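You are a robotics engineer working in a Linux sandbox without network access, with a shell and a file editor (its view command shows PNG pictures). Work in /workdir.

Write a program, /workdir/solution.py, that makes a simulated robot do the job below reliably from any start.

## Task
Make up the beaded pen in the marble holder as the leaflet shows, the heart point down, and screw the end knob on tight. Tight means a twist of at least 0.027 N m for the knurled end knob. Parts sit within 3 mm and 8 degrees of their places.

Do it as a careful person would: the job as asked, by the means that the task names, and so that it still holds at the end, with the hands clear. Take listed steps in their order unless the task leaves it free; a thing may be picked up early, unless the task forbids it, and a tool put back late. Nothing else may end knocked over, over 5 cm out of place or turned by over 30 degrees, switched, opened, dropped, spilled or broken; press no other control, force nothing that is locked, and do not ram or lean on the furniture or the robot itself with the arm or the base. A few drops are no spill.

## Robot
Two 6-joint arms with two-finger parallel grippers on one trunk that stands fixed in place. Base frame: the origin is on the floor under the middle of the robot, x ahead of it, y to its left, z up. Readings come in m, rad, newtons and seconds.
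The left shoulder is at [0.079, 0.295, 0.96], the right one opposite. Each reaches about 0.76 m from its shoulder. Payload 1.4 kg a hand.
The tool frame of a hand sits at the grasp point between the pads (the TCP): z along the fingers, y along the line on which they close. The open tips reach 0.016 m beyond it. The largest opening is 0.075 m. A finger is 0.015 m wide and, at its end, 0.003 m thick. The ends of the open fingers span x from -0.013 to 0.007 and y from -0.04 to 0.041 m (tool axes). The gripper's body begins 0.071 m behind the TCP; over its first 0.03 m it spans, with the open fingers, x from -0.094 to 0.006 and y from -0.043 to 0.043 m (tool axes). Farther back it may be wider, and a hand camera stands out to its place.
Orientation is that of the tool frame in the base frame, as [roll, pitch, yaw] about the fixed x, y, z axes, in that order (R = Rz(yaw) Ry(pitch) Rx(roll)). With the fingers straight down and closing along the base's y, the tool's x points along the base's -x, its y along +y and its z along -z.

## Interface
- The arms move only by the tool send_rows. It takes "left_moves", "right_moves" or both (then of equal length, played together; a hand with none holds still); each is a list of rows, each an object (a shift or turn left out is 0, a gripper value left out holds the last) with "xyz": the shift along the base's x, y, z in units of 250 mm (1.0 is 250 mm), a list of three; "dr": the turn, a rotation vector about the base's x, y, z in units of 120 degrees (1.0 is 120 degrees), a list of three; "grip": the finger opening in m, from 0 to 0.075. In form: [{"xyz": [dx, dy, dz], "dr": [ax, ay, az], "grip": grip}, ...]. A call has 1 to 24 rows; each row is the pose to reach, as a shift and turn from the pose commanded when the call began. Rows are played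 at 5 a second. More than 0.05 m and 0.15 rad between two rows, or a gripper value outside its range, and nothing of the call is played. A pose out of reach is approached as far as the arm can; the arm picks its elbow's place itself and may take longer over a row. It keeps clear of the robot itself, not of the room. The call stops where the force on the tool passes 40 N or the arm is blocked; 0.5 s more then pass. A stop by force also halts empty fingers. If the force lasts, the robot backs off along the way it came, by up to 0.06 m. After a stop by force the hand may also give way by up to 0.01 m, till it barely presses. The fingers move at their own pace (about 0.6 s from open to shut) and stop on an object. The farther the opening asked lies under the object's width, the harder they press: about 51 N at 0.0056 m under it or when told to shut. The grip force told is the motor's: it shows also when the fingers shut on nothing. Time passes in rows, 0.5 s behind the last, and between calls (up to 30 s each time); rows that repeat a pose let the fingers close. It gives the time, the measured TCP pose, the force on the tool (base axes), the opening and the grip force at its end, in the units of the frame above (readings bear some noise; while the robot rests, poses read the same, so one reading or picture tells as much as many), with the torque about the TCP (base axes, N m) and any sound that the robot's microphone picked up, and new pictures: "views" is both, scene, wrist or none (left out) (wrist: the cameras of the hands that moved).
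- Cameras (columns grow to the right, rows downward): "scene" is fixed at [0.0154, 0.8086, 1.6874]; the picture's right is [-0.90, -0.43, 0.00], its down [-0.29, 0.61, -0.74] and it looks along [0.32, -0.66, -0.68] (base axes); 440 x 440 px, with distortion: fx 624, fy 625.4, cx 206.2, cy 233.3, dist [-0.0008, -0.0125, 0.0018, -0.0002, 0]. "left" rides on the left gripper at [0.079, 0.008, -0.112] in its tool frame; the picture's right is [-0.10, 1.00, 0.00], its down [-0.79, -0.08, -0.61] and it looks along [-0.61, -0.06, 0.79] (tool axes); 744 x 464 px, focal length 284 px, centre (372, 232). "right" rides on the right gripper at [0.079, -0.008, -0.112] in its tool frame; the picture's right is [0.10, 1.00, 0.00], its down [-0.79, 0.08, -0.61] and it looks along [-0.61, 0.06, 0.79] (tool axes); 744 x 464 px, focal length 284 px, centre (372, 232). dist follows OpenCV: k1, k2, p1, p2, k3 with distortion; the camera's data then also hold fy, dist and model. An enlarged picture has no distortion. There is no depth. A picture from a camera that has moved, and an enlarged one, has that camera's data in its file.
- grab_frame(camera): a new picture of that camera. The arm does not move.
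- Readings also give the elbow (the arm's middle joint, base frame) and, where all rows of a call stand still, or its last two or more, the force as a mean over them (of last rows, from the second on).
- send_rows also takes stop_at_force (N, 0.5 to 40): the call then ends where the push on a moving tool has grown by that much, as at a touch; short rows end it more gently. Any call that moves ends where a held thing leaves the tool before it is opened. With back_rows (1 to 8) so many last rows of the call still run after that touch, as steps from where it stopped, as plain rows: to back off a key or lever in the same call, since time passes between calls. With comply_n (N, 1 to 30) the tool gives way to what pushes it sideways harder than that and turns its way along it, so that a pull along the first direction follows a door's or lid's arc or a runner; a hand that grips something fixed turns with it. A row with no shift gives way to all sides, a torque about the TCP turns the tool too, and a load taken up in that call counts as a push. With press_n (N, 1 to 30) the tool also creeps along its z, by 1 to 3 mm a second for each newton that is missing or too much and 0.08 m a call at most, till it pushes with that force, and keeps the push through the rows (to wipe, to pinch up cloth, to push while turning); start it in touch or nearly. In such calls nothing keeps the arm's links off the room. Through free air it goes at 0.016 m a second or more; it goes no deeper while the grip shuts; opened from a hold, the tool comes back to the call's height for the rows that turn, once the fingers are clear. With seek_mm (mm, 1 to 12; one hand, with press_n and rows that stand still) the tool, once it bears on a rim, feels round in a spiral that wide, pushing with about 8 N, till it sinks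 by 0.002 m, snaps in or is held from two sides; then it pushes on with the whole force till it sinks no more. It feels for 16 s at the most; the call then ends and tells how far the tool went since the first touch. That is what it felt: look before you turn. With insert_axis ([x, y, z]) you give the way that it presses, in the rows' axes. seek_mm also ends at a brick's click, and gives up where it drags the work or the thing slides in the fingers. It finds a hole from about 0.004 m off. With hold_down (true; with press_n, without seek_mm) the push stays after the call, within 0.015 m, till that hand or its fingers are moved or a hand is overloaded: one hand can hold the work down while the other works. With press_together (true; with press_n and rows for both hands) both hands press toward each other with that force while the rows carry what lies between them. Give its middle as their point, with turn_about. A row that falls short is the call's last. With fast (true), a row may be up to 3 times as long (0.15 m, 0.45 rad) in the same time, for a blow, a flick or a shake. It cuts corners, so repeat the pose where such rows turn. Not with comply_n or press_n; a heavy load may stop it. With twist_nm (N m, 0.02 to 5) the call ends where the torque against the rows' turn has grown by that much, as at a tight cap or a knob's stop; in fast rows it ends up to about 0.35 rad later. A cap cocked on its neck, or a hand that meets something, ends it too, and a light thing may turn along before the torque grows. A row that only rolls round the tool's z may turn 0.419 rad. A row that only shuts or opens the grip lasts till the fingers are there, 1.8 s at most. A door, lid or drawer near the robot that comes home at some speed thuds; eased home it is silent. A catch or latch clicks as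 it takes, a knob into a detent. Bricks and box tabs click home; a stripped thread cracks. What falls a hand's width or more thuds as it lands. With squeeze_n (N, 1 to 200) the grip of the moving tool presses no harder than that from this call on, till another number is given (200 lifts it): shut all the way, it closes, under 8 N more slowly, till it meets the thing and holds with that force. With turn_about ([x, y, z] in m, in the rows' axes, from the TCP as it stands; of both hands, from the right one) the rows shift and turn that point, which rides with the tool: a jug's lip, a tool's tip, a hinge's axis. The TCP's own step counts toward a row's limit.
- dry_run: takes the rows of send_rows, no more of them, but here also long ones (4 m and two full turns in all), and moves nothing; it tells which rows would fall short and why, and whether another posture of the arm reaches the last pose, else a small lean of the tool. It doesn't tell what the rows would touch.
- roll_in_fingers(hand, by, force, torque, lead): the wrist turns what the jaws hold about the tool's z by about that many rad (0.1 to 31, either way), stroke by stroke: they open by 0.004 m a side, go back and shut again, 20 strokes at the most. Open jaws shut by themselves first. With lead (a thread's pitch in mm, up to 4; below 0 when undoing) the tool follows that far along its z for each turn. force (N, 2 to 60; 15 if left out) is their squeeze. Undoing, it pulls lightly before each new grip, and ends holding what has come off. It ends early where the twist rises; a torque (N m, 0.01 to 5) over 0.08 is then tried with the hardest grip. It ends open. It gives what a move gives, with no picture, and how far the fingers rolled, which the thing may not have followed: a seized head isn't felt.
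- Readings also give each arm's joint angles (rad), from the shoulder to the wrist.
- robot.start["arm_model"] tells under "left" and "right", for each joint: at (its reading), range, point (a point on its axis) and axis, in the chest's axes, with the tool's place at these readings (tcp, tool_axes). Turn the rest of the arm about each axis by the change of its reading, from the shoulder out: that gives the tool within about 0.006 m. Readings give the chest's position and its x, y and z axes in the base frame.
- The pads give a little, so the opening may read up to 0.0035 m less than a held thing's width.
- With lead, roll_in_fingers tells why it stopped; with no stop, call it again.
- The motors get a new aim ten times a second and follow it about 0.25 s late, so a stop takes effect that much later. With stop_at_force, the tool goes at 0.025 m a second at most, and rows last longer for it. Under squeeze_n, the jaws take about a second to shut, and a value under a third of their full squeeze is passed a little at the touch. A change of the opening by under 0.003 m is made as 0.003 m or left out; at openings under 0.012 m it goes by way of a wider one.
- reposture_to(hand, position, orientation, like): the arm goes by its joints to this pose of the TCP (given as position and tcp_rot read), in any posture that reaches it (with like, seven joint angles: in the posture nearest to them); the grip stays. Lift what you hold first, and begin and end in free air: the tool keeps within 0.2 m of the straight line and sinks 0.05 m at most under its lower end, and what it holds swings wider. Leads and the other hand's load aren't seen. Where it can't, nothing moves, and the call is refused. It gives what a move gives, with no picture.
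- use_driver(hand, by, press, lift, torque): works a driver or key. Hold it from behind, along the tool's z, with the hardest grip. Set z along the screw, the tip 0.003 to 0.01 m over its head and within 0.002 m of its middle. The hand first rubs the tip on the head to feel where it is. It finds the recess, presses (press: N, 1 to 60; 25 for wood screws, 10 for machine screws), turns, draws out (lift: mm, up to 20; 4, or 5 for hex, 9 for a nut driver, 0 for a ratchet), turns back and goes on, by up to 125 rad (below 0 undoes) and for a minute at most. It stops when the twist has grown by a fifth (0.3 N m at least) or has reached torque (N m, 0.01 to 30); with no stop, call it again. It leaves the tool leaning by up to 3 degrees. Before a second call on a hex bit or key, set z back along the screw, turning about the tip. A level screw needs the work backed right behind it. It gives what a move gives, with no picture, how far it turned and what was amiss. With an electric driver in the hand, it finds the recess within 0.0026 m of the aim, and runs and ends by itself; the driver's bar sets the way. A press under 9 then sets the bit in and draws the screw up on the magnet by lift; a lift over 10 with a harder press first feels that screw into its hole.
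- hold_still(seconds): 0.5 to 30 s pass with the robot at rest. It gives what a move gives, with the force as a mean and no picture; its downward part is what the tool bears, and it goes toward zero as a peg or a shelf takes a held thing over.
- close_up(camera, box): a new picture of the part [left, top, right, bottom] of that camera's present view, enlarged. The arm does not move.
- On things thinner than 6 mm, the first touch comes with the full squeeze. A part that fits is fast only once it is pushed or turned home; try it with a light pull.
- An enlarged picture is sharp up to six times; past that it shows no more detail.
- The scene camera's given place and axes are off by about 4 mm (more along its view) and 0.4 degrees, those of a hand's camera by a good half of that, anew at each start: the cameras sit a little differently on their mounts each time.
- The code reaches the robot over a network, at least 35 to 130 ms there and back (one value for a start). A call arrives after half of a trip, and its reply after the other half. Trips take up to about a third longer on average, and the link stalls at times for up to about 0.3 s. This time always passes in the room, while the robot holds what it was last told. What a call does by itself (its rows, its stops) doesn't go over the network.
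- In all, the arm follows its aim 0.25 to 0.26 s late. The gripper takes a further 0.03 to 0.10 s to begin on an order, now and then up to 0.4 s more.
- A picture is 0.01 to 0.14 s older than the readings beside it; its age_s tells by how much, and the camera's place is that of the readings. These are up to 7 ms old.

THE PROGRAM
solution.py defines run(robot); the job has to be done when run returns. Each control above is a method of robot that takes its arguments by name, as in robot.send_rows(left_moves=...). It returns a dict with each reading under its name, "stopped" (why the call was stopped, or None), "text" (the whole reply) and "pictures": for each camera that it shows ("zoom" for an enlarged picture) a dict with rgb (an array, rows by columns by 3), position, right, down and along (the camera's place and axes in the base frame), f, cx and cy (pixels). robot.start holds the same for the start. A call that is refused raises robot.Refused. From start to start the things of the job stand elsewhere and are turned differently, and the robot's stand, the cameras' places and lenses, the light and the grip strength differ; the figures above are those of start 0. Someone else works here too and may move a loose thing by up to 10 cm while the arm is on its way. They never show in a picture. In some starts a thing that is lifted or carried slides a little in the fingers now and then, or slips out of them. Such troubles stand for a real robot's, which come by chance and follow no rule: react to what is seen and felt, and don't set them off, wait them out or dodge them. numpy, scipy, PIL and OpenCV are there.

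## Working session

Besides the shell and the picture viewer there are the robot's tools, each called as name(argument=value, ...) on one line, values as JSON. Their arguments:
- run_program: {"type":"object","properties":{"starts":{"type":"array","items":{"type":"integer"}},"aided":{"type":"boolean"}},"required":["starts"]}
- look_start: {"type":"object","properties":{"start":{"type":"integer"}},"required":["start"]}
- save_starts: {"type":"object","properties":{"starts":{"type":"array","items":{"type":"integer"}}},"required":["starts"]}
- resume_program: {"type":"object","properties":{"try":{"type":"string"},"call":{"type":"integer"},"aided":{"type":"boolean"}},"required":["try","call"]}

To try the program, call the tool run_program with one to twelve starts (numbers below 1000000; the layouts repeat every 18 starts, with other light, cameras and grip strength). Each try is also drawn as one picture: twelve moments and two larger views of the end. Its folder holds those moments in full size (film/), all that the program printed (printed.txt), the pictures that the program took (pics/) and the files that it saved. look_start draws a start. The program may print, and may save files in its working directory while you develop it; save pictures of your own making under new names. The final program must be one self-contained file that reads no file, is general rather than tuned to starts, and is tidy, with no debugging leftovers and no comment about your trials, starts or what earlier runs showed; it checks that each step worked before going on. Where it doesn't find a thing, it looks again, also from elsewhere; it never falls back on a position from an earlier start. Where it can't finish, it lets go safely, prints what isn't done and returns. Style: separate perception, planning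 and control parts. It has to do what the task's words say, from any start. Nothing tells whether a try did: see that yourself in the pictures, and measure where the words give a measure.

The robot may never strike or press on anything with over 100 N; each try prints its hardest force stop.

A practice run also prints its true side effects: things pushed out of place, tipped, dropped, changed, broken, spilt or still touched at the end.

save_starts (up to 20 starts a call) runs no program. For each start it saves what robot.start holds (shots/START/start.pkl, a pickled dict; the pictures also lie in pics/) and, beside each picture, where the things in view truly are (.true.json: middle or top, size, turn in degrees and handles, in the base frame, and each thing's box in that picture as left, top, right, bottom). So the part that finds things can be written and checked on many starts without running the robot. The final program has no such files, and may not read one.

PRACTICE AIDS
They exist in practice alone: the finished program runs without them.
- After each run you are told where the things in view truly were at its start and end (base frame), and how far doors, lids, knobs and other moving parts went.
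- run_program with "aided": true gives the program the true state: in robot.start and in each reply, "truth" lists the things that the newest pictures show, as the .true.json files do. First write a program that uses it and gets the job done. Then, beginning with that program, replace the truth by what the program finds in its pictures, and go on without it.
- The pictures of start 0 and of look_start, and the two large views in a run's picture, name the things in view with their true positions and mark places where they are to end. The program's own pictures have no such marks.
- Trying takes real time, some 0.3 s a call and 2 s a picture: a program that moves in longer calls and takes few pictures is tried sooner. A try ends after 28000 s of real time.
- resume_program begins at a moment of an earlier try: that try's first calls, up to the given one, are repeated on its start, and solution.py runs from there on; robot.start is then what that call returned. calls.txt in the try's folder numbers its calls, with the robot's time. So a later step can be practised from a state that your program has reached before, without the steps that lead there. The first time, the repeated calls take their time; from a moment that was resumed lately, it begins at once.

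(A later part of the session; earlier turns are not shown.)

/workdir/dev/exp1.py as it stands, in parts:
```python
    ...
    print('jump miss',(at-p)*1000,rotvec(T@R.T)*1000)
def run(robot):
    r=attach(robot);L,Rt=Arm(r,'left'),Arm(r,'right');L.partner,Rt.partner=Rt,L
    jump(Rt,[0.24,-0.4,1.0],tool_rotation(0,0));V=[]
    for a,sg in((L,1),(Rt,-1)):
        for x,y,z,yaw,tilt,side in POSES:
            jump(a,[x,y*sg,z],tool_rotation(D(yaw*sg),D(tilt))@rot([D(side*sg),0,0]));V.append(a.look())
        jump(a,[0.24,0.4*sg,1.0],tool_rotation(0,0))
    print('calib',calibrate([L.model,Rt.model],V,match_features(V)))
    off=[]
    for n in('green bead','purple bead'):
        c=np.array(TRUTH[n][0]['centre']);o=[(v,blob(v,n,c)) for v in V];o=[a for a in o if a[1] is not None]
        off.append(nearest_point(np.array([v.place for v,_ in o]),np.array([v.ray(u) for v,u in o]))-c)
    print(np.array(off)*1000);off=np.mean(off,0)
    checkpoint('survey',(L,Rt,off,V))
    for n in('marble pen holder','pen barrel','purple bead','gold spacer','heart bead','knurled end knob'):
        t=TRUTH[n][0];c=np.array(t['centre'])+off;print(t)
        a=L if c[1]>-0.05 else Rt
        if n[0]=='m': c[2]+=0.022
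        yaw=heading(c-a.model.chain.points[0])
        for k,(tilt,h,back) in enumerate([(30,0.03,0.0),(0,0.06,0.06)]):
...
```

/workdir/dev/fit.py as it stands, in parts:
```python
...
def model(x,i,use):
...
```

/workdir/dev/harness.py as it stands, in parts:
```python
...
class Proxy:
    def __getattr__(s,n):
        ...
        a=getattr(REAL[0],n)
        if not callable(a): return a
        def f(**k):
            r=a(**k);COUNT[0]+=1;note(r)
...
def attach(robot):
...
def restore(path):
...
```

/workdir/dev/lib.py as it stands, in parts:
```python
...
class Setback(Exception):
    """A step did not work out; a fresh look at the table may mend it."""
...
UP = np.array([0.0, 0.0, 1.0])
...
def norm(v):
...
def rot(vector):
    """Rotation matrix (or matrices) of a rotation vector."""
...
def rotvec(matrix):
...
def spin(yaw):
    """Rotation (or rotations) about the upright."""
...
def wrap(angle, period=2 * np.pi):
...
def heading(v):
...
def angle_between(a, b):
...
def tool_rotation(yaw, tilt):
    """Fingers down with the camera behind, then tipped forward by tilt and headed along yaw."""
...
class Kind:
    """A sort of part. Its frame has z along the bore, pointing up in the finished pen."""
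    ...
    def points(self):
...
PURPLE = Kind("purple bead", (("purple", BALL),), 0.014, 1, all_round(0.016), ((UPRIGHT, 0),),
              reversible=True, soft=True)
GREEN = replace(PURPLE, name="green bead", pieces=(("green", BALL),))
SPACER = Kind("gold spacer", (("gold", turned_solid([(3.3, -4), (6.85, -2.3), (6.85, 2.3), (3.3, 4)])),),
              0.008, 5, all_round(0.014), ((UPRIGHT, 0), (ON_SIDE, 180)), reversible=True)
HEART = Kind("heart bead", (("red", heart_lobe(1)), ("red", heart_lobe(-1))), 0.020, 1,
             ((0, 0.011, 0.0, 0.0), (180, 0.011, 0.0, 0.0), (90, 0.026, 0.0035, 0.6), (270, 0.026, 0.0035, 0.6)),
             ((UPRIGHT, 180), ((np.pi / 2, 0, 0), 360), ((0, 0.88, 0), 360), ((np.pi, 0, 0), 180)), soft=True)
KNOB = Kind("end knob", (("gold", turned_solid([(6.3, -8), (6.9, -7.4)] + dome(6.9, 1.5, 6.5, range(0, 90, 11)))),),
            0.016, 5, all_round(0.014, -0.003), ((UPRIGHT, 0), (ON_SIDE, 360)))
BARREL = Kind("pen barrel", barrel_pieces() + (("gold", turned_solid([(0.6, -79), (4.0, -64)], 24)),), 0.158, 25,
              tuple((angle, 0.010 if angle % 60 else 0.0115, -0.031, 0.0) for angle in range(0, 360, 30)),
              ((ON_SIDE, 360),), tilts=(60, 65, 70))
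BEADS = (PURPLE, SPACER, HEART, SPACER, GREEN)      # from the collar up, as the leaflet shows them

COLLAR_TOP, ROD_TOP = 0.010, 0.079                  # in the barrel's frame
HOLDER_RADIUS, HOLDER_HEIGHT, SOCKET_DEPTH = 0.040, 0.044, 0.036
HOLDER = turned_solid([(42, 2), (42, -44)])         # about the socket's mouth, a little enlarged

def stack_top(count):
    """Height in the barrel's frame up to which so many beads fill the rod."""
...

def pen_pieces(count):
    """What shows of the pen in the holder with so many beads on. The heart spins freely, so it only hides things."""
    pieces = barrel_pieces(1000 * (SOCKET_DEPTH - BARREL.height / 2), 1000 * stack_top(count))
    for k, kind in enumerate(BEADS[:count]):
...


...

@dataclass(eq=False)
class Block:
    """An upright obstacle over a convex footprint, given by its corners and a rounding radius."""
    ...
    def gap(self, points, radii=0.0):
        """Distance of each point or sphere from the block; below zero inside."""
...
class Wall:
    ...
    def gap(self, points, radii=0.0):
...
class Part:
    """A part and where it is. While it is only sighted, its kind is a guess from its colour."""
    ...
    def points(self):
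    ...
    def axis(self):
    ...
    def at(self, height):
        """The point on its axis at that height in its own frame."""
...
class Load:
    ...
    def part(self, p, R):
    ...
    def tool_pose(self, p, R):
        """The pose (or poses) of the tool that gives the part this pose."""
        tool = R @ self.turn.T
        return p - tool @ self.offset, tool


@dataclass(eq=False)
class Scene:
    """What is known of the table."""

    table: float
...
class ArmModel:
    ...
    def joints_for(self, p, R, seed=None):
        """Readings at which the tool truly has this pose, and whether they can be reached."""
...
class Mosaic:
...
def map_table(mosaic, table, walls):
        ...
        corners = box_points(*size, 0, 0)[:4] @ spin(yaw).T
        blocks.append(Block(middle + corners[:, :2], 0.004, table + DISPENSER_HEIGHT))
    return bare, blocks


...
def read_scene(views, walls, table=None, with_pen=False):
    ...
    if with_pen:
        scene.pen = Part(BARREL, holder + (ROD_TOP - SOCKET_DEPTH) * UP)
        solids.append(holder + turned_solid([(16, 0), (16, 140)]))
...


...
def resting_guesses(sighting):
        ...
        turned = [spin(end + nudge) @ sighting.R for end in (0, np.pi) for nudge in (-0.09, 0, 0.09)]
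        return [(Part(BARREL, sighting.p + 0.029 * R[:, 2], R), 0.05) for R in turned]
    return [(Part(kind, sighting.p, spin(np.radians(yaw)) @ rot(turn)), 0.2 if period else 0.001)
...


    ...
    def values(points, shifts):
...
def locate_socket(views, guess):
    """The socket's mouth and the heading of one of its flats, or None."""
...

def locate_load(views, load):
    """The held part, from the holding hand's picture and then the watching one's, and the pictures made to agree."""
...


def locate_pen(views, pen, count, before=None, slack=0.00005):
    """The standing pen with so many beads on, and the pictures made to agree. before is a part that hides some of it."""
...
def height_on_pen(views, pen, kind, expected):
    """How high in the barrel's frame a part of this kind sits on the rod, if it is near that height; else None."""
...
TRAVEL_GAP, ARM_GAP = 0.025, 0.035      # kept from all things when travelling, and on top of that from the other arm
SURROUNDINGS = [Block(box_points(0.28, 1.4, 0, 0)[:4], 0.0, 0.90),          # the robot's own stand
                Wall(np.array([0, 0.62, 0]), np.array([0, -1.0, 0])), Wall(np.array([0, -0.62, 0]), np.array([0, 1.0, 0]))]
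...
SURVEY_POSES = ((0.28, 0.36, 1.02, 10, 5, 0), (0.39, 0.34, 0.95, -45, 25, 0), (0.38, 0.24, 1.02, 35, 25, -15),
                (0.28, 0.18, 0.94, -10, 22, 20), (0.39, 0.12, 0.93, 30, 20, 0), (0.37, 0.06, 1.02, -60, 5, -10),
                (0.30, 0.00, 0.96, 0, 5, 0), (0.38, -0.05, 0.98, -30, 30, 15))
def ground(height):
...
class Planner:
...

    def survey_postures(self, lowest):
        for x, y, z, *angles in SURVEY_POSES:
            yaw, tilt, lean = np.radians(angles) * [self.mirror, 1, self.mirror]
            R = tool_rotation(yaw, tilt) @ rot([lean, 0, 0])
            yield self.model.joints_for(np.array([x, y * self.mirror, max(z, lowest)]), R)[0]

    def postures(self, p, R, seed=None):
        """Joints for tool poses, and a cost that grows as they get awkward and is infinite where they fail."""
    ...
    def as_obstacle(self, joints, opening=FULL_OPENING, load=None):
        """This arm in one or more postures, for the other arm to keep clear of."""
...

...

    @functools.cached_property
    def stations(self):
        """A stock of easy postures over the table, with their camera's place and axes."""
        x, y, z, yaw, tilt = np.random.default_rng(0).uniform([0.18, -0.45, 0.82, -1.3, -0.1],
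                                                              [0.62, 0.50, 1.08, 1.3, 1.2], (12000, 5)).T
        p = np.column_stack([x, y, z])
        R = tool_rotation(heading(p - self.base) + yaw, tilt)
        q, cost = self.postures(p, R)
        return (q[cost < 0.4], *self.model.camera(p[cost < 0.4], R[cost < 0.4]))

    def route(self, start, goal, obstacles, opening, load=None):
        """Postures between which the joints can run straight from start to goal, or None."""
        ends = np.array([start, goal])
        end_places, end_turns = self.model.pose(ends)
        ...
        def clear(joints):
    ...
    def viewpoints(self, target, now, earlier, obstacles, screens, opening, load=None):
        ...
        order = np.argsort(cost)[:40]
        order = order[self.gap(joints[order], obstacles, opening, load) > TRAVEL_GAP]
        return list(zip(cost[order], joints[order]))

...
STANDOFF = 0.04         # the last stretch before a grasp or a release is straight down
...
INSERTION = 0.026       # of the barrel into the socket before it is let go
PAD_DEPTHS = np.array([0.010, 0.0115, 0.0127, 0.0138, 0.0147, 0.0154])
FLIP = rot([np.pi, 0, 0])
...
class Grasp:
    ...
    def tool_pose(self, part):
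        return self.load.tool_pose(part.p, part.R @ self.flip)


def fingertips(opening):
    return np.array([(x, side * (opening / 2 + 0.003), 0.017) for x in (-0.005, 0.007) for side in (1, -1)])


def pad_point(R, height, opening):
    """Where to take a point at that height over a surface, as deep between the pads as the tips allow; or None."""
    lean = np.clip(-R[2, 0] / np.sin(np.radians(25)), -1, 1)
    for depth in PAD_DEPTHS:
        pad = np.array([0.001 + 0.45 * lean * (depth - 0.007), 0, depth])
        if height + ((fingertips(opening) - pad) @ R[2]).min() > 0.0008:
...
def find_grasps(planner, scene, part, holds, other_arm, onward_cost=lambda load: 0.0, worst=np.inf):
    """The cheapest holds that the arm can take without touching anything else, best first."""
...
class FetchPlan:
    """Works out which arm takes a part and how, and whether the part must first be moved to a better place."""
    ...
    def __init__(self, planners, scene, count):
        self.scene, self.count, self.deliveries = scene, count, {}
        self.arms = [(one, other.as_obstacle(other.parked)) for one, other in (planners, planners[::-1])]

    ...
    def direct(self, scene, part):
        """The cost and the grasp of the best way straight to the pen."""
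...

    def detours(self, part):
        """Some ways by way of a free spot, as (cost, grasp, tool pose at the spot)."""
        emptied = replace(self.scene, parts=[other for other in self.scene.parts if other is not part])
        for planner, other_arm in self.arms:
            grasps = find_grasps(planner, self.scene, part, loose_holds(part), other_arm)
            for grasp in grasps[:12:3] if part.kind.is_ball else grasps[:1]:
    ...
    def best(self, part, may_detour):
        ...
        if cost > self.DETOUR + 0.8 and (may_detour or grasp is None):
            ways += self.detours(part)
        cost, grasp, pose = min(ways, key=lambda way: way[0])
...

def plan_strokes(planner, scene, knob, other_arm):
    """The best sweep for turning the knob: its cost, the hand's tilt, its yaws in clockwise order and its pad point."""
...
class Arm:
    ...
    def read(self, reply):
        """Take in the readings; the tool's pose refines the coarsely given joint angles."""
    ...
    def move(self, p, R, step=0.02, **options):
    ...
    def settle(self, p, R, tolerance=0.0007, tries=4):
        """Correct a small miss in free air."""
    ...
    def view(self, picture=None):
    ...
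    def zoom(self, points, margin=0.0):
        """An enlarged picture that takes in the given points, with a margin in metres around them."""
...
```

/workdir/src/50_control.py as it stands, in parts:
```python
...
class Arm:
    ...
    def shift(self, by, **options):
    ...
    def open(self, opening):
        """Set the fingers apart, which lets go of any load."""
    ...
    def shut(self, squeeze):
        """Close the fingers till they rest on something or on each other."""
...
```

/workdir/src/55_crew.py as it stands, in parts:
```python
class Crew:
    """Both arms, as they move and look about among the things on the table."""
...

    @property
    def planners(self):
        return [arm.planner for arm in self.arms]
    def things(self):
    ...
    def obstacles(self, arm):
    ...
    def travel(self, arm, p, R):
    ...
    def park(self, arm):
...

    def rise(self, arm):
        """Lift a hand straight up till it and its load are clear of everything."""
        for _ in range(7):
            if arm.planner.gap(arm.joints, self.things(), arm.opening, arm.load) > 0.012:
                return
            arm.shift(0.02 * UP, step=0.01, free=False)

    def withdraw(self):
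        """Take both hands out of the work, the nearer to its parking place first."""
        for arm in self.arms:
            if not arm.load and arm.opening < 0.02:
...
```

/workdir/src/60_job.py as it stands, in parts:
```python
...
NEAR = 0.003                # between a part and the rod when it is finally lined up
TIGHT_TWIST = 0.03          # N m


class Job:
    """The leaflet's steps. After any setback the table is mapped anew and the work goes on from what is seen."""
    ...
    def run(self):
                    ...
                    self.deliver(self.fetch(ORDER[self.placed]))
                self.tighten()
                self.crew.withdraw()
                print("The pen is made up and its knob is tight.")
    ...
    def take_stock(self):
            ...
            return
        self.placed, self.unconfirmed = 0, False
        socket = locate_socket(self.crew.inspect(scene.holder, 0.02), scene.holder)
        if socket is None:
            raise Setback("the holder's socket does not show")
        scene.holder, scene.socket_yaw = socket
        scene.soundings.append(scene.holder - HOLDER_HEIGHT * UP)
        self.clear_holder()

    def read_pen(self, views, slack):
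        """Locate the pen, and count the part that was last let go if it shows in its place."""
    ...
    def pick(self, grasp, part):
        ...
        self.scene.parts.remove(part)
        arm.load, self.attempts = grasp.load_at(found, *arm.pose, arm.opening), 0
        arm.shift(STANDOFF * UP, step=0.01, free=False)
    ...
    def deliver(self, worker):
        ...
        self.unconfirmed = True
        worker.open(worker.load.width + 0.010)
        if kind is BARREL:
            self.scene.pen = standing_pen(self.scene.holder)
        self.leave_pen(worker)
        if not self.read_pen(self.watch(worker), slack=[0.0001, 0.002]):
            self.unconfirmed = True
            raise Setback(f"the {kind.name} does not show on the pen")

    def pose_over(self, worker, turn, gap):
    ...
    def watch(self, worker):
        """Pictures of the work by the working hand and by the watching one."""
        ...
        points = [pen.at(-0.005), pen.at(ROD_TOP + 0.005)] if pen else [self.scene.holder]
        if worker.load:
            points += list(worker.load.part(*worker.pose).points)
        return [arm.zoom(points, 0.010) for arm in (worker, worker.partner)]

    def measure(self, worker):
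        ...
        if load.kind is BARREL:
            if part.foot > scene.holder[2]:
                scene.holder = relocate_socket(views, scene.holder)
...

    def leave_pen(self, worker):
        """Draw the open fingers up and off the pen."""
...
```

```bash
cd /workdir && python3 - <<'E'
def sub(f,a,b,n=1):
    s=open(f).read();assert s.count(a)>=1,(f,a);open(f,'w').write(s.replace(a,b) if n==0 else s.replace(a,b,n))
f='src/15_shapes.py'
sub(f,'''HOLDER = turned_solid''','''MOUTH_LEVEL, KNOB_SEAT = SOCKET_DEPTH - ROD_TOP, 0.083      # likewise, once the pen stands in the holder
HOLDER = turned_solid''')
sub(f,'''def pen_pieces(count):''','''def seat_of(kind, count):
    """Height in the barrel's frame at which a part's middle comes to rest over so many beads."""
    return KNOB_SEAT + 0.002 if kind is KNOB else stack_top(count) + kind.height / 2


def pen_pieces(count):''')
sub(f,'1000 * (SOCKET_DEPTH - BARREL.height / 2)','1000 * MOUTH_LEVEL')
f='src/17_obstacles.py'
sub(f,'''    @property
    def block(self):''','''    def as_sighting(self):
        return Part(BARREL, self.at(PINK_MIDDLE), self.R) if self.kind is BARREL else Part(self.kind, self.p)

    @property
    def block(self):''')
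sub(f,'''@dataclass(eq=False)
class Load:''','''def standing_pen(mouth):
    return Part(BARREL, mouth - MOUTH_LEVEL * UP)


@dataclass(eq=False)
class Load:''')
sub(f,'''        tool = R @ self.turn.T
        return p - tool @ self.offset, tool
''','''        tool = R @ self.turn.T
        return p - tool @ self.offset, tool

    @property
    def overhang(self):
        """How far the fingertips reach past the part's lower end."""
        return max(0.0, -((fingertips(self.width) - self.offset) @ self.turn[:, 2]).min() - self.kind.height / 2)
''')
sub('src/15_shapes.py','COLLAR_TOP, ROD_TOP = 0.010, 0.079                  # in','PINK_MIDDLE, COLLAR_TOP, ROD_TOP = -0.029, 0.010, 0.079     # in')
sub('src/35_locate.py','sighting.p + 0.029 * R[:, 2]','sighting.p - PINK_MIDDLE * R[:, 2]')
s=open('src/45_grasp.py').read();a=s.index('def fingertips');b=s.index('def pad_point')
open('src/45_grasp.py','w').write(s[:a]+s[b:])
open('src/15_shapes.py','a').write('\n\n'+s[a:b].rstrip()+'\n')
sub('src/32_survey.py','Part(BARREL, holder + (ROD_TOP - SOCKET_DEPTH) * UP)','standing_pen(holder)')
sub('src/32_survey.py','corners[:, :2], 0.004, table + DISP','corners[:, :2], 0.009, table + DISP')
f='src/40_plan.py'
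sub(f,'''    def survey_postures(self, lowest):
        for x, y, z, *angles in SURVEY_POSES:
            yaw, tilt, lean = np.radians(angles) * [self.mirror, 1, self.mirror]
            R = tool_rotation(yaw, tilt) @ rot([lean, 0, 0])
            yield self.model.joints_for(np.array([x, y * self.mirror, max(z, lowest)]), R)[0]
''','''    @functools.cached_property
    def parked_obstacle(self):
        return self.as_obstacle(self.parked)

    def survey_postures(self, lowest, stray):
        """stray, from -1 to 1, shifts and turns all the poses a little."""
        for x, y, z, *angles in SURVEY_POSES:
            yaw, tilt, lean = np.radians(angles) * [self.mirror, 1, self.mirror]
            R = tool_rotation(yaw + 0.15 * stray, tilt) @ rot([lean, 0, 0])
            joints, reached = self.model.joints_for(np.array([x, (y + 0.03 * stray) * self.mirror, max(z, lowest)]), R)
            if reached:
                yield joints
''')
sub(f,'''        order = order[self.gap(joints[order], obstacles, opening, load) > TRAVEL_GAP]
        return list(zip(cost[order], joints[order]))''','''        return [joints[k] for k in order if self.gap(joints[k], obstacles, opening, load) > TRAVEL_GAP]''')
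f='src/45_grasp.py'
sub(f,'''        return self.load.tool_pose(part.p, part.R @ self.flip)
''','''        return self.load.tool_pose(part.p, part.R @ self.flip)

    def load_at(self, part, p, opening):
        """What the hand holds after shutting to that opening at that place."""
        planned_p, R = self.tool_pose(part)
        load = replace(self.load, offset=self.load.offset + (planned_p - p) @ R * [1, 0, 1])
        if not -0.0045 < opening - load.width < 0.002:
            raise Setback(f"the fingers have not got the {part.kind.name} properly")
        if part.kind is BARREL and (opening < 0.0103) != (load.width < 0.0103):     # flats for corners, or the reverse
            load.turn, load.width = load.turn @ spin(np.pi / 6), 0.0215 - load.width
        return load
''')
sub(f,'''PAD_DEPTHS =''','''FIRST_TURN = np.radians(40)     # of the knob before it is let go
PAD_DEPTHS =''')
sub(f,'''(one, other.as_obstacle(other.parked)) for''','''(one, other.parked_obstacle) for''')
sub(f,'''    def detours(self, part):
        """Some ways by way of a free spot, as (cost, grasp, tool pose at the spot)."""''','''    def detours(self, scene, part):
        """Some ways by way of a free spot, as (cost, grasp, tool pose at the spot). The part is taken in that scene."""''')
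sub(f,'find_grasps(planner, self.scene, part, loose_holds','find_grasps(planner, scene, part, loose_holds')
sub(f,'self.detours(part)','self.detours(self.scene, part)')
s=open(f).read();a=s.index('def plan_strokes')
s=s[:a]+'''def plan_clearing(planners, scene, part):
    """The grasp and the put-down pose for a part that the standing pen would make hard to take; else None."""
    later = replace(scene, pen=standing_pen(scene.holder))
    plan = FetchPlan(planners, later, BEADS.index(part.kind) if part.kind in BEADS else len(BEADS))
    cost = plan.direct(later, part)[0]
    if cost < plan.DETOUR + 0.8:
        return None
    return min([(cost, None)] + [(cost, way) for cost, *way in plan.detours(scene, part)], key=lambda way: way[0])[1]


def plan_strokes(planner, scene, other_arm):
    """The best clockwise sweep for turning the knob: its cost, the tool's rotations along it, and the pad point."""
    around = scene.obstacles(without=(scene.pen,)) + SURROUNDINGS + [ground(scene.table), other_arm]
    knob = scene.pen.at(KNOB_SEAT + KNOB.grips[0][2])
    yaws = heading(knob - planner.base) + np.radians(np.arange(110, -111, -10))
    best = (np.inf, None, None)
    for tilt in np.radians([10, 20, 30, 40, 50, 60]):
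        R = tool_rotation(yaws, tilt)
        pad = pad_point(R[0], 0.0065, 0.014)
        joints, strain = planner.postures(knob - R @ pad, R)
        strain[planner.gap(joints, around, 0.03) < 0.015] = np.inf
        for steps in range(4, 11):
            for first in range(len(yaws) - steps):
                cost = strain[first:first + steps + 1].max() + 6 / steps + 0.5 * tilt + 0.01 * abs(first + steps / 2 - 11)
                if cost < best[0]:
                    best = (cost, R[first:first + steps + 1], pad)
    return best
'''
open(f,'w').write(s)
sub('src/35_locate.py','''def locate_load(''','''def relocate_socket(views, guess):
    """The socket's mouth from flat views, in which its heading is hard to tell."""
    socket = locate_socket(views, guess)
    if socket is None or norm(socket[0] - guess) > 0.008:
        raise Setback("the holder is not where it stood")
    return socket[0]


def locate_load(''')
f='src/55_crew.py'
s=open(f).read();a=s.index('    def rise(');b=s.index('    def withdraw')
s=s[:a]+'''    def rise(self, arm):
        """Lift a hand straight up till it and its load are clear of everything, or as far as it reaches."""
        p, R = arm.pose
        heights = np.arange(0.0, 0.17, 0.01)
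        joints, reached = arm.model.joints_for(p + heights[:, None] * UP, R, arm.joints)
        done = (arm.planner.gap(joints, self.things(), arm.opening, arm.load) > 0.01) | ~np.r_[reached[1:], False]
        if not done[0]:
            arm.shift(heights[done.argmax()] * UP, step=0.012, free=False)

'''+s[b:]
open(f,'w').write(s)
f='src/60_job.py'
sub(f,'''        self.placed, self.unconfirmed = 0, False
        socket =''','''        socket =''')
sub(f,'''        scene.holder, scene.socket_yaw = socket
''','''        scene.holder, scene.socket_yaw = socket
        self.placed, self.unconfirmed = 0, False
''')
sub(f,'grasp.load_at(found, *arm.pose, arm.opening)','grasp.load_at(found, arm.pose[0], arm.opening)')
sub(f,'''        worker.open(worker.load.width + 0.010)
        if kind is BARREL:
            self.scene.pen = standing_pen(self.scene.holder)
        self.leave_pen(worker)
        if not self.read_pen(self.watch(worker), slack=[0.0001, 0.002]):
            self.unconfirmed = True
            raise Setback(f"the {kind.name} does not show on the pen")
''','''        worker.open(worker.load.width + 0.02)
        worker.shift(0.025 * UP, step=0.008, free=False)
        self.scene.pen = self.scene.pen or standing_pen(self.scene.holder)
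        if not self.read_pen(self.watch(worker), slack=[0.0001, 0.002]):
            self.unconfirmed = True
            raise Setback(f"the {kind.name} does not show on the pen")
        self.crew.rise(worker)
''')
sub(f,'''        if worker.load:
            points += list(worker.load.part(*worker.pose).points)
        return [arm.zoom(points, 0.010) for''','''        if worker.load:
            points.append(worker.load.part(*worker.pose).at(COLLAR_TOP))
        return [arm.zoom(points, 0.012) for''')
sub(f,'if part.foot > scene.holder[2]:','if part.foot > scene.holder[2] + 0.007:')
sub(f,'''TIGHT_TWIST = 0.03          # N m
''','')
sub(f,'''                self.tighten()
''','''                if not self.tight:
                    Screwing(self.crew).run()
                    self.tight = True
''')
s=open(f).read();s=s[:s.index('    def leave_pen')].rstrip()+'''


def run(robot):
    Job(robot).run()
'''
open(f,'w').write(s)
open('src/57_screw.py','w').write('''class Screwing:
    """Turns the knob home in strokes, with the hand swinging round the pen."""

    SQUEEZE, FIRM_SQUEEZE = 16, 22      # N; harder pads would wring the barrel round in its socket
    TIGHT, FIRM = 0.03, 0.04            # N m
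    SEATED = 0.0169                     # at most, between the middles of the knob and the last bead
    MOST_TURN = np.radians(3600)
    OPENING = 0.03

    def __init__(self, crew):
        self.crew, self.scene = crew, crew.scene
        plans = [(*plan_strokes(arm.planner, self.scene, arm.partner.planner.parked_obstacle), arm) for arm in crew.arms]
        cost, turns, self.pad, self.arm = min(plans, key=lambda plan: plan[0])
        if np.isinf(cost):
            raise Setback("no hand can swing round the knob")
        self.first, self.last = turns[0], turns[-1]
        self.height = seat_of(KNOB, len(BEADS))

    def pose(self, R, lift=0.0):
        """The tool pose with the pads about the knob."""
        return self.scene.pen.at(self.height + KNOB.grips[0][2]) + lift * UP - R @ self.pad, R

    def look(self, lift=0.0):
        """Locate the pen from both ends of the swing. Tells whether the knob is down on the beads."""
        scene, views = self.scene, []
        for R in (self.last, self.first):
            self.arm.move(*self.pose(R, lift), pivot=self.pad)
            views.append(self.arm.zoom([scene.pen.at(-0.02), scene.pen.at(self.height)], 0.014))
        scene.pen, views = locate_pen(views, scene.pen, len(BEADS), Part(KNOB, scene.pen.at(self.height)), slack=0.0003)
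        scene.holder = scene.pen.at(MOUTH_LEVEL)
        knob = height_on_pen(views, scene.pen, KNOB, self.height)
        bead = height_on_pen(views, scene.pen, BEADS[-1], seat_of(BEADS[-1], len(BEADS) - 1))
        if knob is None or bead is None:
            raise Setback("the knob does not show over the beads")
        self.height = knob
        return knob - bead < self.SEATED

    def stroke(self, R, squeeze, **options):
        """Take the knob, swing to that rotation while setting the pen upright, and let go. Tells whether it resisted."""
        arm = self.arm
        arm.move(*self.pose(self.first), pivot=self.pad)
        arm.settle(*self.pose(self.first), tolerance=0.0012, tries=2)
        arm.shut(squeeze)
        if not 0.010 < arm.opening < 0.0155:
            raise Setback("the fingers have missed the knob")
        self.scene.pen = standing_pen(self.scene.holder)
        resisted = arm.move(*self.pose(R), pivot=self.pad, free=False, **options)
        arm.open(self.OPENING)
        return resisted

    def run(self):
        self.crew.park(self.arm.partner)
        self.arm.open(self.OPENING)
        self.crew.travel(self.arm, *self.pose(self.last, STANDOFF))
        self.look(0.03)
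        self.turn_home()
        self.set_upright()

    def turn_home(self):
        """Go on till the knob is seen to be down and has stood the twist twice running; then pull it up firmly."""
        stood = 0
        for count in range(1, int(self.MOST_TURN / norm(rotvec(self.last @ self.first.T)))):
            stood = stood + 1 if self.stroke(self.last, self.SQUEEZE, twist_nm=self.TIGHT) else 0
            if (stood >= 2 or count % 7 == 0) and self.look() and stood >= 2:
                self.stroke(self.last, self.FIRM_SQUEEZE, twist_nm=self.FIRM)
                return
        raise Setback("the knob does not come tight")

    def set_upright(self):
        for _ in range(4):
            self.look()
            if angle_between(self.scene.pen.axis, UP) < np.radians(0.9):
                return
            self.stroke(self.first, KNOB.squeeze)
''')
E
./build.sh && cat > dev/devrun.py <<'E'
"""dev wrapper: logs, saved views, checkpoints"""
from harness import *
import traceback
np.set_printoptions(precision=1,suppress=True,linewidth=200)
LOG=[None];T0=time.time()
def log(*a):
    if LOG[0] is None: LOG[0]=open('log.txt','w')
    print('[%d]'%COUNT[0],*a,file=LOG[0],flush=True)
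def mm(v): return np.round(np.asarray(v,float)*1000,1)
def dg(v): return np.round(np.degrees(v),1)
def keep(v):
    w=copy.copy(v);w.rgb=None;w.cache={};v.n=w.n=COUNT[0]
    os.makedirs('v',exist_ok=True);pickle.dump((w,dict(TRUTH)),open('v/%d.pkl'%COUNT[0],'wb'))
    cv2.imwrite('v/%d.png'%COUNT[0],v.rgb[...,::-1],[cv2.IMWRITE_PNG_COMPRESSION,1])
def wrap_fn(owner,name,after=None,before=None):
    f=getattr(owner,name)
    @functools.wraps(f)
    def g(*a,**k):
        if before: before(*a,**k)
        r=f(*a,**k)
        if after: after(r,*a,**k)
        return r
    setattr(owner,name,g)
KN={'purple bead':PURPLE,'gold spacer':SPACER,'heart bead':HEART,'green bead':GREEN,'knurled end knob':KNOB,'pen barrel':BARREL}
NK={v.name:k for k,v in KN.items()}
def truth_of(kind,p):
    ts=TRUTH.get(NK[kind.name])
    if not ts: return ''
    t=min(ts,key=lambda t:norm(np.array(t['centre'])-p))
    return 'T-off %s yaw %s tilt %s'%(mm(p-np.array(t['centre'])),t['yaw'],t['tilt'])
def pd(p): return 'None' if p is None else '%s %s ax%s yaw%d %s'%(p.kind.name,mm(p.p),dg(p.axis[:2]) if p.axis[2]>0.9 else 'lying %d/%d'%(dg(heading(p.axis)),dg(np.arcsin(p.axis[2]))),dg(heading(p.R[:,0])),truth_of(p.kind,p.p))
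def gd(g):
    R=g.load.picked_with;u=g.load.turn[:,2]
    return '%s yaw%4d tilt%3d lean%3d hold%3d w%4.1f o%2d gz%.1f c%.2f'%(g.planner.model.side[0],np.degrees(heading(np.cross(R[:,1],UP))),np.degrees(np.arctan2(-R[2,0],-R[2,2])),np.degrees(np.arcsin(R[2,1])),np.degrees(np.arctan2(-u[0],-u[2])),g.load.width*1000,g.opening*1000,g.load.offset[2]*1000,g.cost)
FITS=[];CALLS=[]
def ns(views): return [getattr(v,'n',None) for v in views]
def record(name):
    def b(views,*a,**k):
        FITS.clear();os.makedirs('c',exist_ok=True)
        vs=[]
        for v in views: w=copy.copy(v);w.rgb=None;w.cache={};vs.append(w)
        pickle.dump((vs,a,k,dict(TRUTH)),open('c/%d_%s_%d.pkl'%(COUNT[0],name,len(CALLS)),'wb'));CALLS.append(name)
    return b
def sup(): return np.round(max(FITS,key=lambda f:f.support).supports,2).tolist() if FITS else None
def kind_reduce(k): return (getattr,(sys.modules['lib'].KINDS_,k.name))
class _K: pass
def _kind(name): return [k for k in KN.values() if k.name==name][0]
Kind.__reduce__=lambda k:(_kind,(k.name,))
def install():
    wrap_fn(Arm,'zoom',lambda v,*a,**k:keep(v));wrap_fn(Arm,'look',lambda v,*a,**k:keep(v))
    wrap_fn(lib,'fit_outline',lambda f,*a,**k:FITS.append(f))
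    wrap_fn(lib,'calibrate',lambda r,*a:log('calib %.2f'%r))
    wrap_fn(lib,'read_scene',lambda s,*a:log('scene table',mm(s.table),'holder',mm(s.holder),'pen',bool(s.pen),'walls',len(s.walls),'blocks',len(s.blocks),[(p.kind.name[:3],*mm(p.p).astype(int).tolist()) for p in s.parts]),record('read_scene'))
    wrap_fn(lib,'identify',lambda p,V,s:log('identify',ns(V),s.kind.name,mm(s.p),'->',pd(p),sup()),record('identify'))
    wrap_fn(lib,'relocate',lambda p,V,s:log(' relocate',ns(V),p and mm(p.p-s.p),pd(p),sup()),record('relocate'))
    wrap_fn(lib,'locate_socket',lambda r,V,g:log(' socket',ns(V),r and (mm(r[0]),mm(r[0]-g),dg(r[1])),[(t['centre'],t['yaw']) for t in TRUTH.get('marble pen holder',[])]),record('locate_socket'))
    wrap_fn(lib,'locate_load',lambda r,V,l:log('  load',ns(V),'off',mm((r[0].p-V[0].tcp)@V[0].tool),pd(r[0]),sup(),FITS[-1].shifts.ravel()),record('locate_load'))
    wrap_fn(lib,'locate_pen',lambda r,V,*a,**k:log('  pen',ns(V),pd(r[0]),sup()),record('locate_pen'))
    wrap_fn(lib,'height_on_pen',lambda r,V,pen,K,e:log('  height',K.name,r and mm(r),'expected',mm(e),sup()),record('height_on_pen'))
    wrap_fn(Job,'pick',lambda a,j,g,p:log('picked opening',mm(a.opening)),lambda j,g,p:log('PICK',p.kind.name,gd(g)))
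    wrap_fn(Arm,'shut',lambda r,a,s:log('  shut',s,mm(a.opening),'at',mm(a.pose[0])))
    wrap_fn(Job,'put_down',None,lambda j,a,pose=None:log('PUT DOWN',pose and mm(pose[0])))
    wrap_fn(Job,'measure',lambda r,j,w:log(' => across, along',mm(r)))
    wrap_fn(Crew,'post_watcher',lambda r,c,w,t,l:log(' watcher dist',mm(norm(w.partner.view().place-t)),'elev',90-dg(angle_between(w.partner.view().place-t,UP)),'az diff',dg(wrap(heading(w.partner.view().place-t)-heading(w.view().place-t))),'worker yaw',dg(heading(np.cross(w.pose[1][:,1],UP)))))
    wrap_fn(Screwing,'stroke',lambda r,s,R,sq,**k:log(' stroke',sq,k,r,'yaw',dg(heading(np.cross(s.arm.pose[1][:,1],UP)))))
    wrap_fn(Screwing,'run',None,lambda s:log('SCREW',s.arm.side,dg(heading(np.cross(s.first[:,1],UP))),dg(heading(np.cross(s.last[:,1],UP))),'tilt',dg(np.arccos(-s.first[2,2]))))
    def cp(j,*a):
        log('---- step',j.placed,'real %ds'%(time.time()-T0),'cpu %ds'%time.process_time())
        for V in j.views.values():
            for v in V: v.cache={}
        pickle.dump((j,dict(TRUTH),COUNT[0]),open('cp%d.pkl'%COUNT[0],'wb'))
    wrap_fn(Job,'fetch',None,cp);wrap_fn(Job,'deliver',None,cp)
    wrap_fn(Screwing,'__init__',None,lambda s,c:cp(JOB[0]))
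    f=Setback.__init__
    def init(e,*a): f(e,*a);log('SETBACK',*a)
    Setback.__init__=init
JOB=[None]
def go(robot,resume=None):
    install();r=attach(robot)
    try:
        if resume:
            j=JOB[0]=restore(resume);skip=[Crew.withdraw,Job.take_stock]
            def once(o,n):
                f=getattr(o,n)
                def g(*a): setattr(o,n,f)
                setattr(o,n,g)
            once(Crew,'withdraw');once(Job,'take_stock')
        else: j=JOB[0]=Job(r)
        j.run()
    except Exception:
        log(traceback.format_exc());print(traceback.format_exc()[-1500:])
    log('END real %ds'%(time.time()-T0),'cpu %ds'%time.process_time())
E
python3 - <<'E'
s=open('/workdir/dev/harness.py').read()
s=s.replace("        if not callable(a): return a","        if not callable(a) or isinstance(a,type): return a")
open('/workdir/dev/harness.py','w').write(s)
E
cat > solution.py <<'E'
import sys
sys.path.insert(0,'/workdir/dev')
import devrun
def run(robot):
    devrun.go(robot)
E
export OMP_NUM_THREADS=1; python3 -c "
import sys;sys.path.insert(0,'dev');import devrun;devrun.install()"; python3 -m pyflakes dev/lib.py 2>&1 | head; rm -f cache/scene*.pkl; (python3 dev/p1.py 0 1 2 3 4 5 6 7 8 > /tmp/a.txt & python3 dev/p1.py 9 10 11 12 13 14 15 16 17 > /tmp/b.txt; wait); cat /tmp/a.txt /tmp/b.txt | grep -v '^---' | wc -l;  cat /tmp/a.txt /tmp/b.txt | tr -s ' ' | cut -c1-130
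```

```text
python3.13: No module named pyflakes
22
--- 0
 pen barrel l yaw -76 tilt-24 lean 29 hold 65 w10.0 o22 gz-1.6 c1.32 | goal yaw 25 c0.96 0.1s
--- 1
 pen barrel l yaw -78 tilt-24 lean 0 hold 65 w11.5 o24 gz-3.1 c0.49 | goal yaw -45 c0.26 0.1s
--- 2
 pen barrel l yaw -60 tilt-24 lean 29 hold 65 w10.0 o22 gz-1.6 c0.49 | goal yaw -21 c0.15 0.1s
--- 3
 pen barrel l yaw -85 tilt-24 lean 0 hold 65 w11.5 o24 gz-3.1 c0.54 | goal yaw -51 c0.31 0.2s
--- 4
 pen barrel l yaw -98 tilt-24 lean 29 hold 65 w10.0 o22 gz-1.6 c0.98 | goal yaw 29 c0.56 0.1s
--- 5
 pen barrel l yaw -71 tilt-24 lean 29 hold 65 w10.0 o22 gz-1.6 c0.64 | goal yaw 1 c0.24 0.1s
--- 6
 pen barrel l yaw-109 tilt-24 lean 29 hold 65 w10.0 o22 gz-1.6 c0.66 | goal yaw -33 c0.19 0.1s
--- 7
 pen barrel l yaw -54 tilt-19 lean 29 hold 70 w10.0 o22 gz0.9 c0.98 | goal yaw -39 c0.47 0.1s
 end knob r yaw 12 tilt 14 lean 0 hold 27 w16.0 o28 gz11.9 c1.25 | STAGE [399. -18. 751.] 1.3s
--- 8
 pen barrel l yaw -86 tilt-29 lean 0 hold 59 w11.5 o24 gz-5.5 c0.51 | goal yaw -27 c0.23 0.1s
--- 9
 pen barrel l yaw -47 tilt-24 lean 0 hold 65 w11.5 o24 gz-3.1 c0.26 | goal yaw -39 c0.21 0.1s
 there is no way to take the purple bead
--- 10
 pen barrel l yaw -67 tilt-29 lean 0 hold 59 w11.5 o24 gz-5.5 c0.87 | goal yaw-102 c0.69 0.2s
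 there is no way to take the end knob
--- 11
 pen barrel l yaw-119 tilt-24 lean 0 hold 65 w11.5 o24 gz-3.1 c0.60 | goal yaw 0 c0.33 0.1s
--- 12
 pen barrel l yaw -62 tilt-24 lean 29 hold 65 w10.0 o22 gz-1.6 c1.23 | goal yaw -47 c0.55 0.1s
--- 13
 pen barrel l yaw -91 tilt-29 lean 0 hold 59 w11.5 o24 gz-5.5 c0.46 | goal yaw -33 c0.26 0.1s
--- 14
 pen barrel l yaw -91 tilt-29 lean 0 hold 59 w11.5 o24 gz-5.5 c0.78 | goal yaw -65 c0.50 0.1s
 purple bead l yaw -61 tilt 46 lean 0 hold111 w16.0 o22 gz11.5 c1.48 | STAGE [394. 40. 750.] 4.4s
--- 15
 pen barrel l yaw -96 tilt-29 lean 0 hold 59 w11.5 o24 gz-5.5 c0.54 | goal yaw 11 c0.27 0.1s
--- 16
 pen barrel l yaw -63 tilt-24 lean 0 hold 65 w11.5 o24 gz-3.1 c0.35 | goal yaw -29 c0.18 0.1s
--- 17
 pen barrel r yaw 78 tilt 40 lean 0 hold-49 w11.5 o24 gz-9.9 c0.14 | STAGE [411. 65. 750.] 1.7s
```

run_program(starts=[3], aided=true)

```text
start 3: the program ran to its end; ended at 1868 s after 929 calls; force stops 0; side effects: none; picture: runs/026_start3/film.png
truly, at the start (base frame, m): marble pen holder middle [0.486, 0.095, 0.762], turned 9.0 degrees; pen barrel middle [0.421, 0.284, 0.761], turned 95.0 degrees; purple bead middle [0.57, -0.102, 0.747], turned 118.0 degrees; gold spacer middle [0.469, 0.174, 0.744], turned -113.0 degrees; heart bead middle [0.574, 0.023, 0.75], turned 65.0 degrees; gold spacer middle [0.398, 0.009, 0.744], turned 2.0 degrees; green bead middle [0.365, 0.039, 0.747], turned -165.0 degrees; knurled end knob middle [0.497, 0.216, 0.748], turned 128.0 degrees; washi dispenser middle [0.487, -0.22, 0.78], turned -90.0 degrees; bead board middle [0.485, -0.06, 0.748], turned -90.0 degrees; pen rest middle [0.419, 0.313, 0.75], turned -85.0 degrees
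truly, at the end (base frame, m): marble pen holder middle [0.486, 0.095, 0.762], turned 9.0 degrees; pen barrel middle [0.422, 0.044, 0.747], turned 167.0 degrees; purple bead middle [0.419, 0.028, 0.747], turned 163.0 degrees; gold spacer middle [0.416, 0.017, 0.747], turned 162.0 degrees; heart bead middle [0.412, 0.003, 0.746], turned -14.0 degrees; gold spacer middle [0.409, -0.011, 0.747], turned -18.0 degrees; green bead middle [0.406, -0.025, 0.748], turned -14.0 degrees; knurled end knob middle [0.402, -0.04, 0.748], turned -13.0 degrees; pen rest middle [0.419, 0.313, 0.75], turned -85.0 degrees; purple washi roll middle [0.454, -0.523, 0.767], turned 0.0 degrees; green washi roll middle [0.454, -0.578, 0.767], turned 0.0 degrees; roll rest middle [0.455, -0.55, 0.745], turned -90.0 degrees; washi dispenser middle [0.487, -0.22, 0.78], turned -90.0 degrees; pink washi roll middle [0.544, -0.523, 0.767], turned 0.0 degrees; roll rest middle [0.545, -0.55, 0.745], turned -90.0 degrees; wooden spindle middle [0.499, -0.669, 0.76], turned 0.0 degrees
Setback: the pen is not where it stood
Setback: the pen barrel is not to be seen
Setback: the green bead has slipped out of the fingers
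Setback: the pen barrel is not to be seen
Setback: the pen barrel is not to be seen
Setback: the pen barrel is not to be seen
Setback: the pen barrel is not to be seen
Setback: the pen barrel is not to be seen
Setback: the pen barrel is not to be seen
Setback: the pen barrel is not to be seen
Not done: the pen barrel is not in place; the purple bead is not in place; the gold spacer is not in place; the heart bead is not in place; the gold spacer is not in place; the green bead is not in place; the end knob is not in place; the knob is not tight
```

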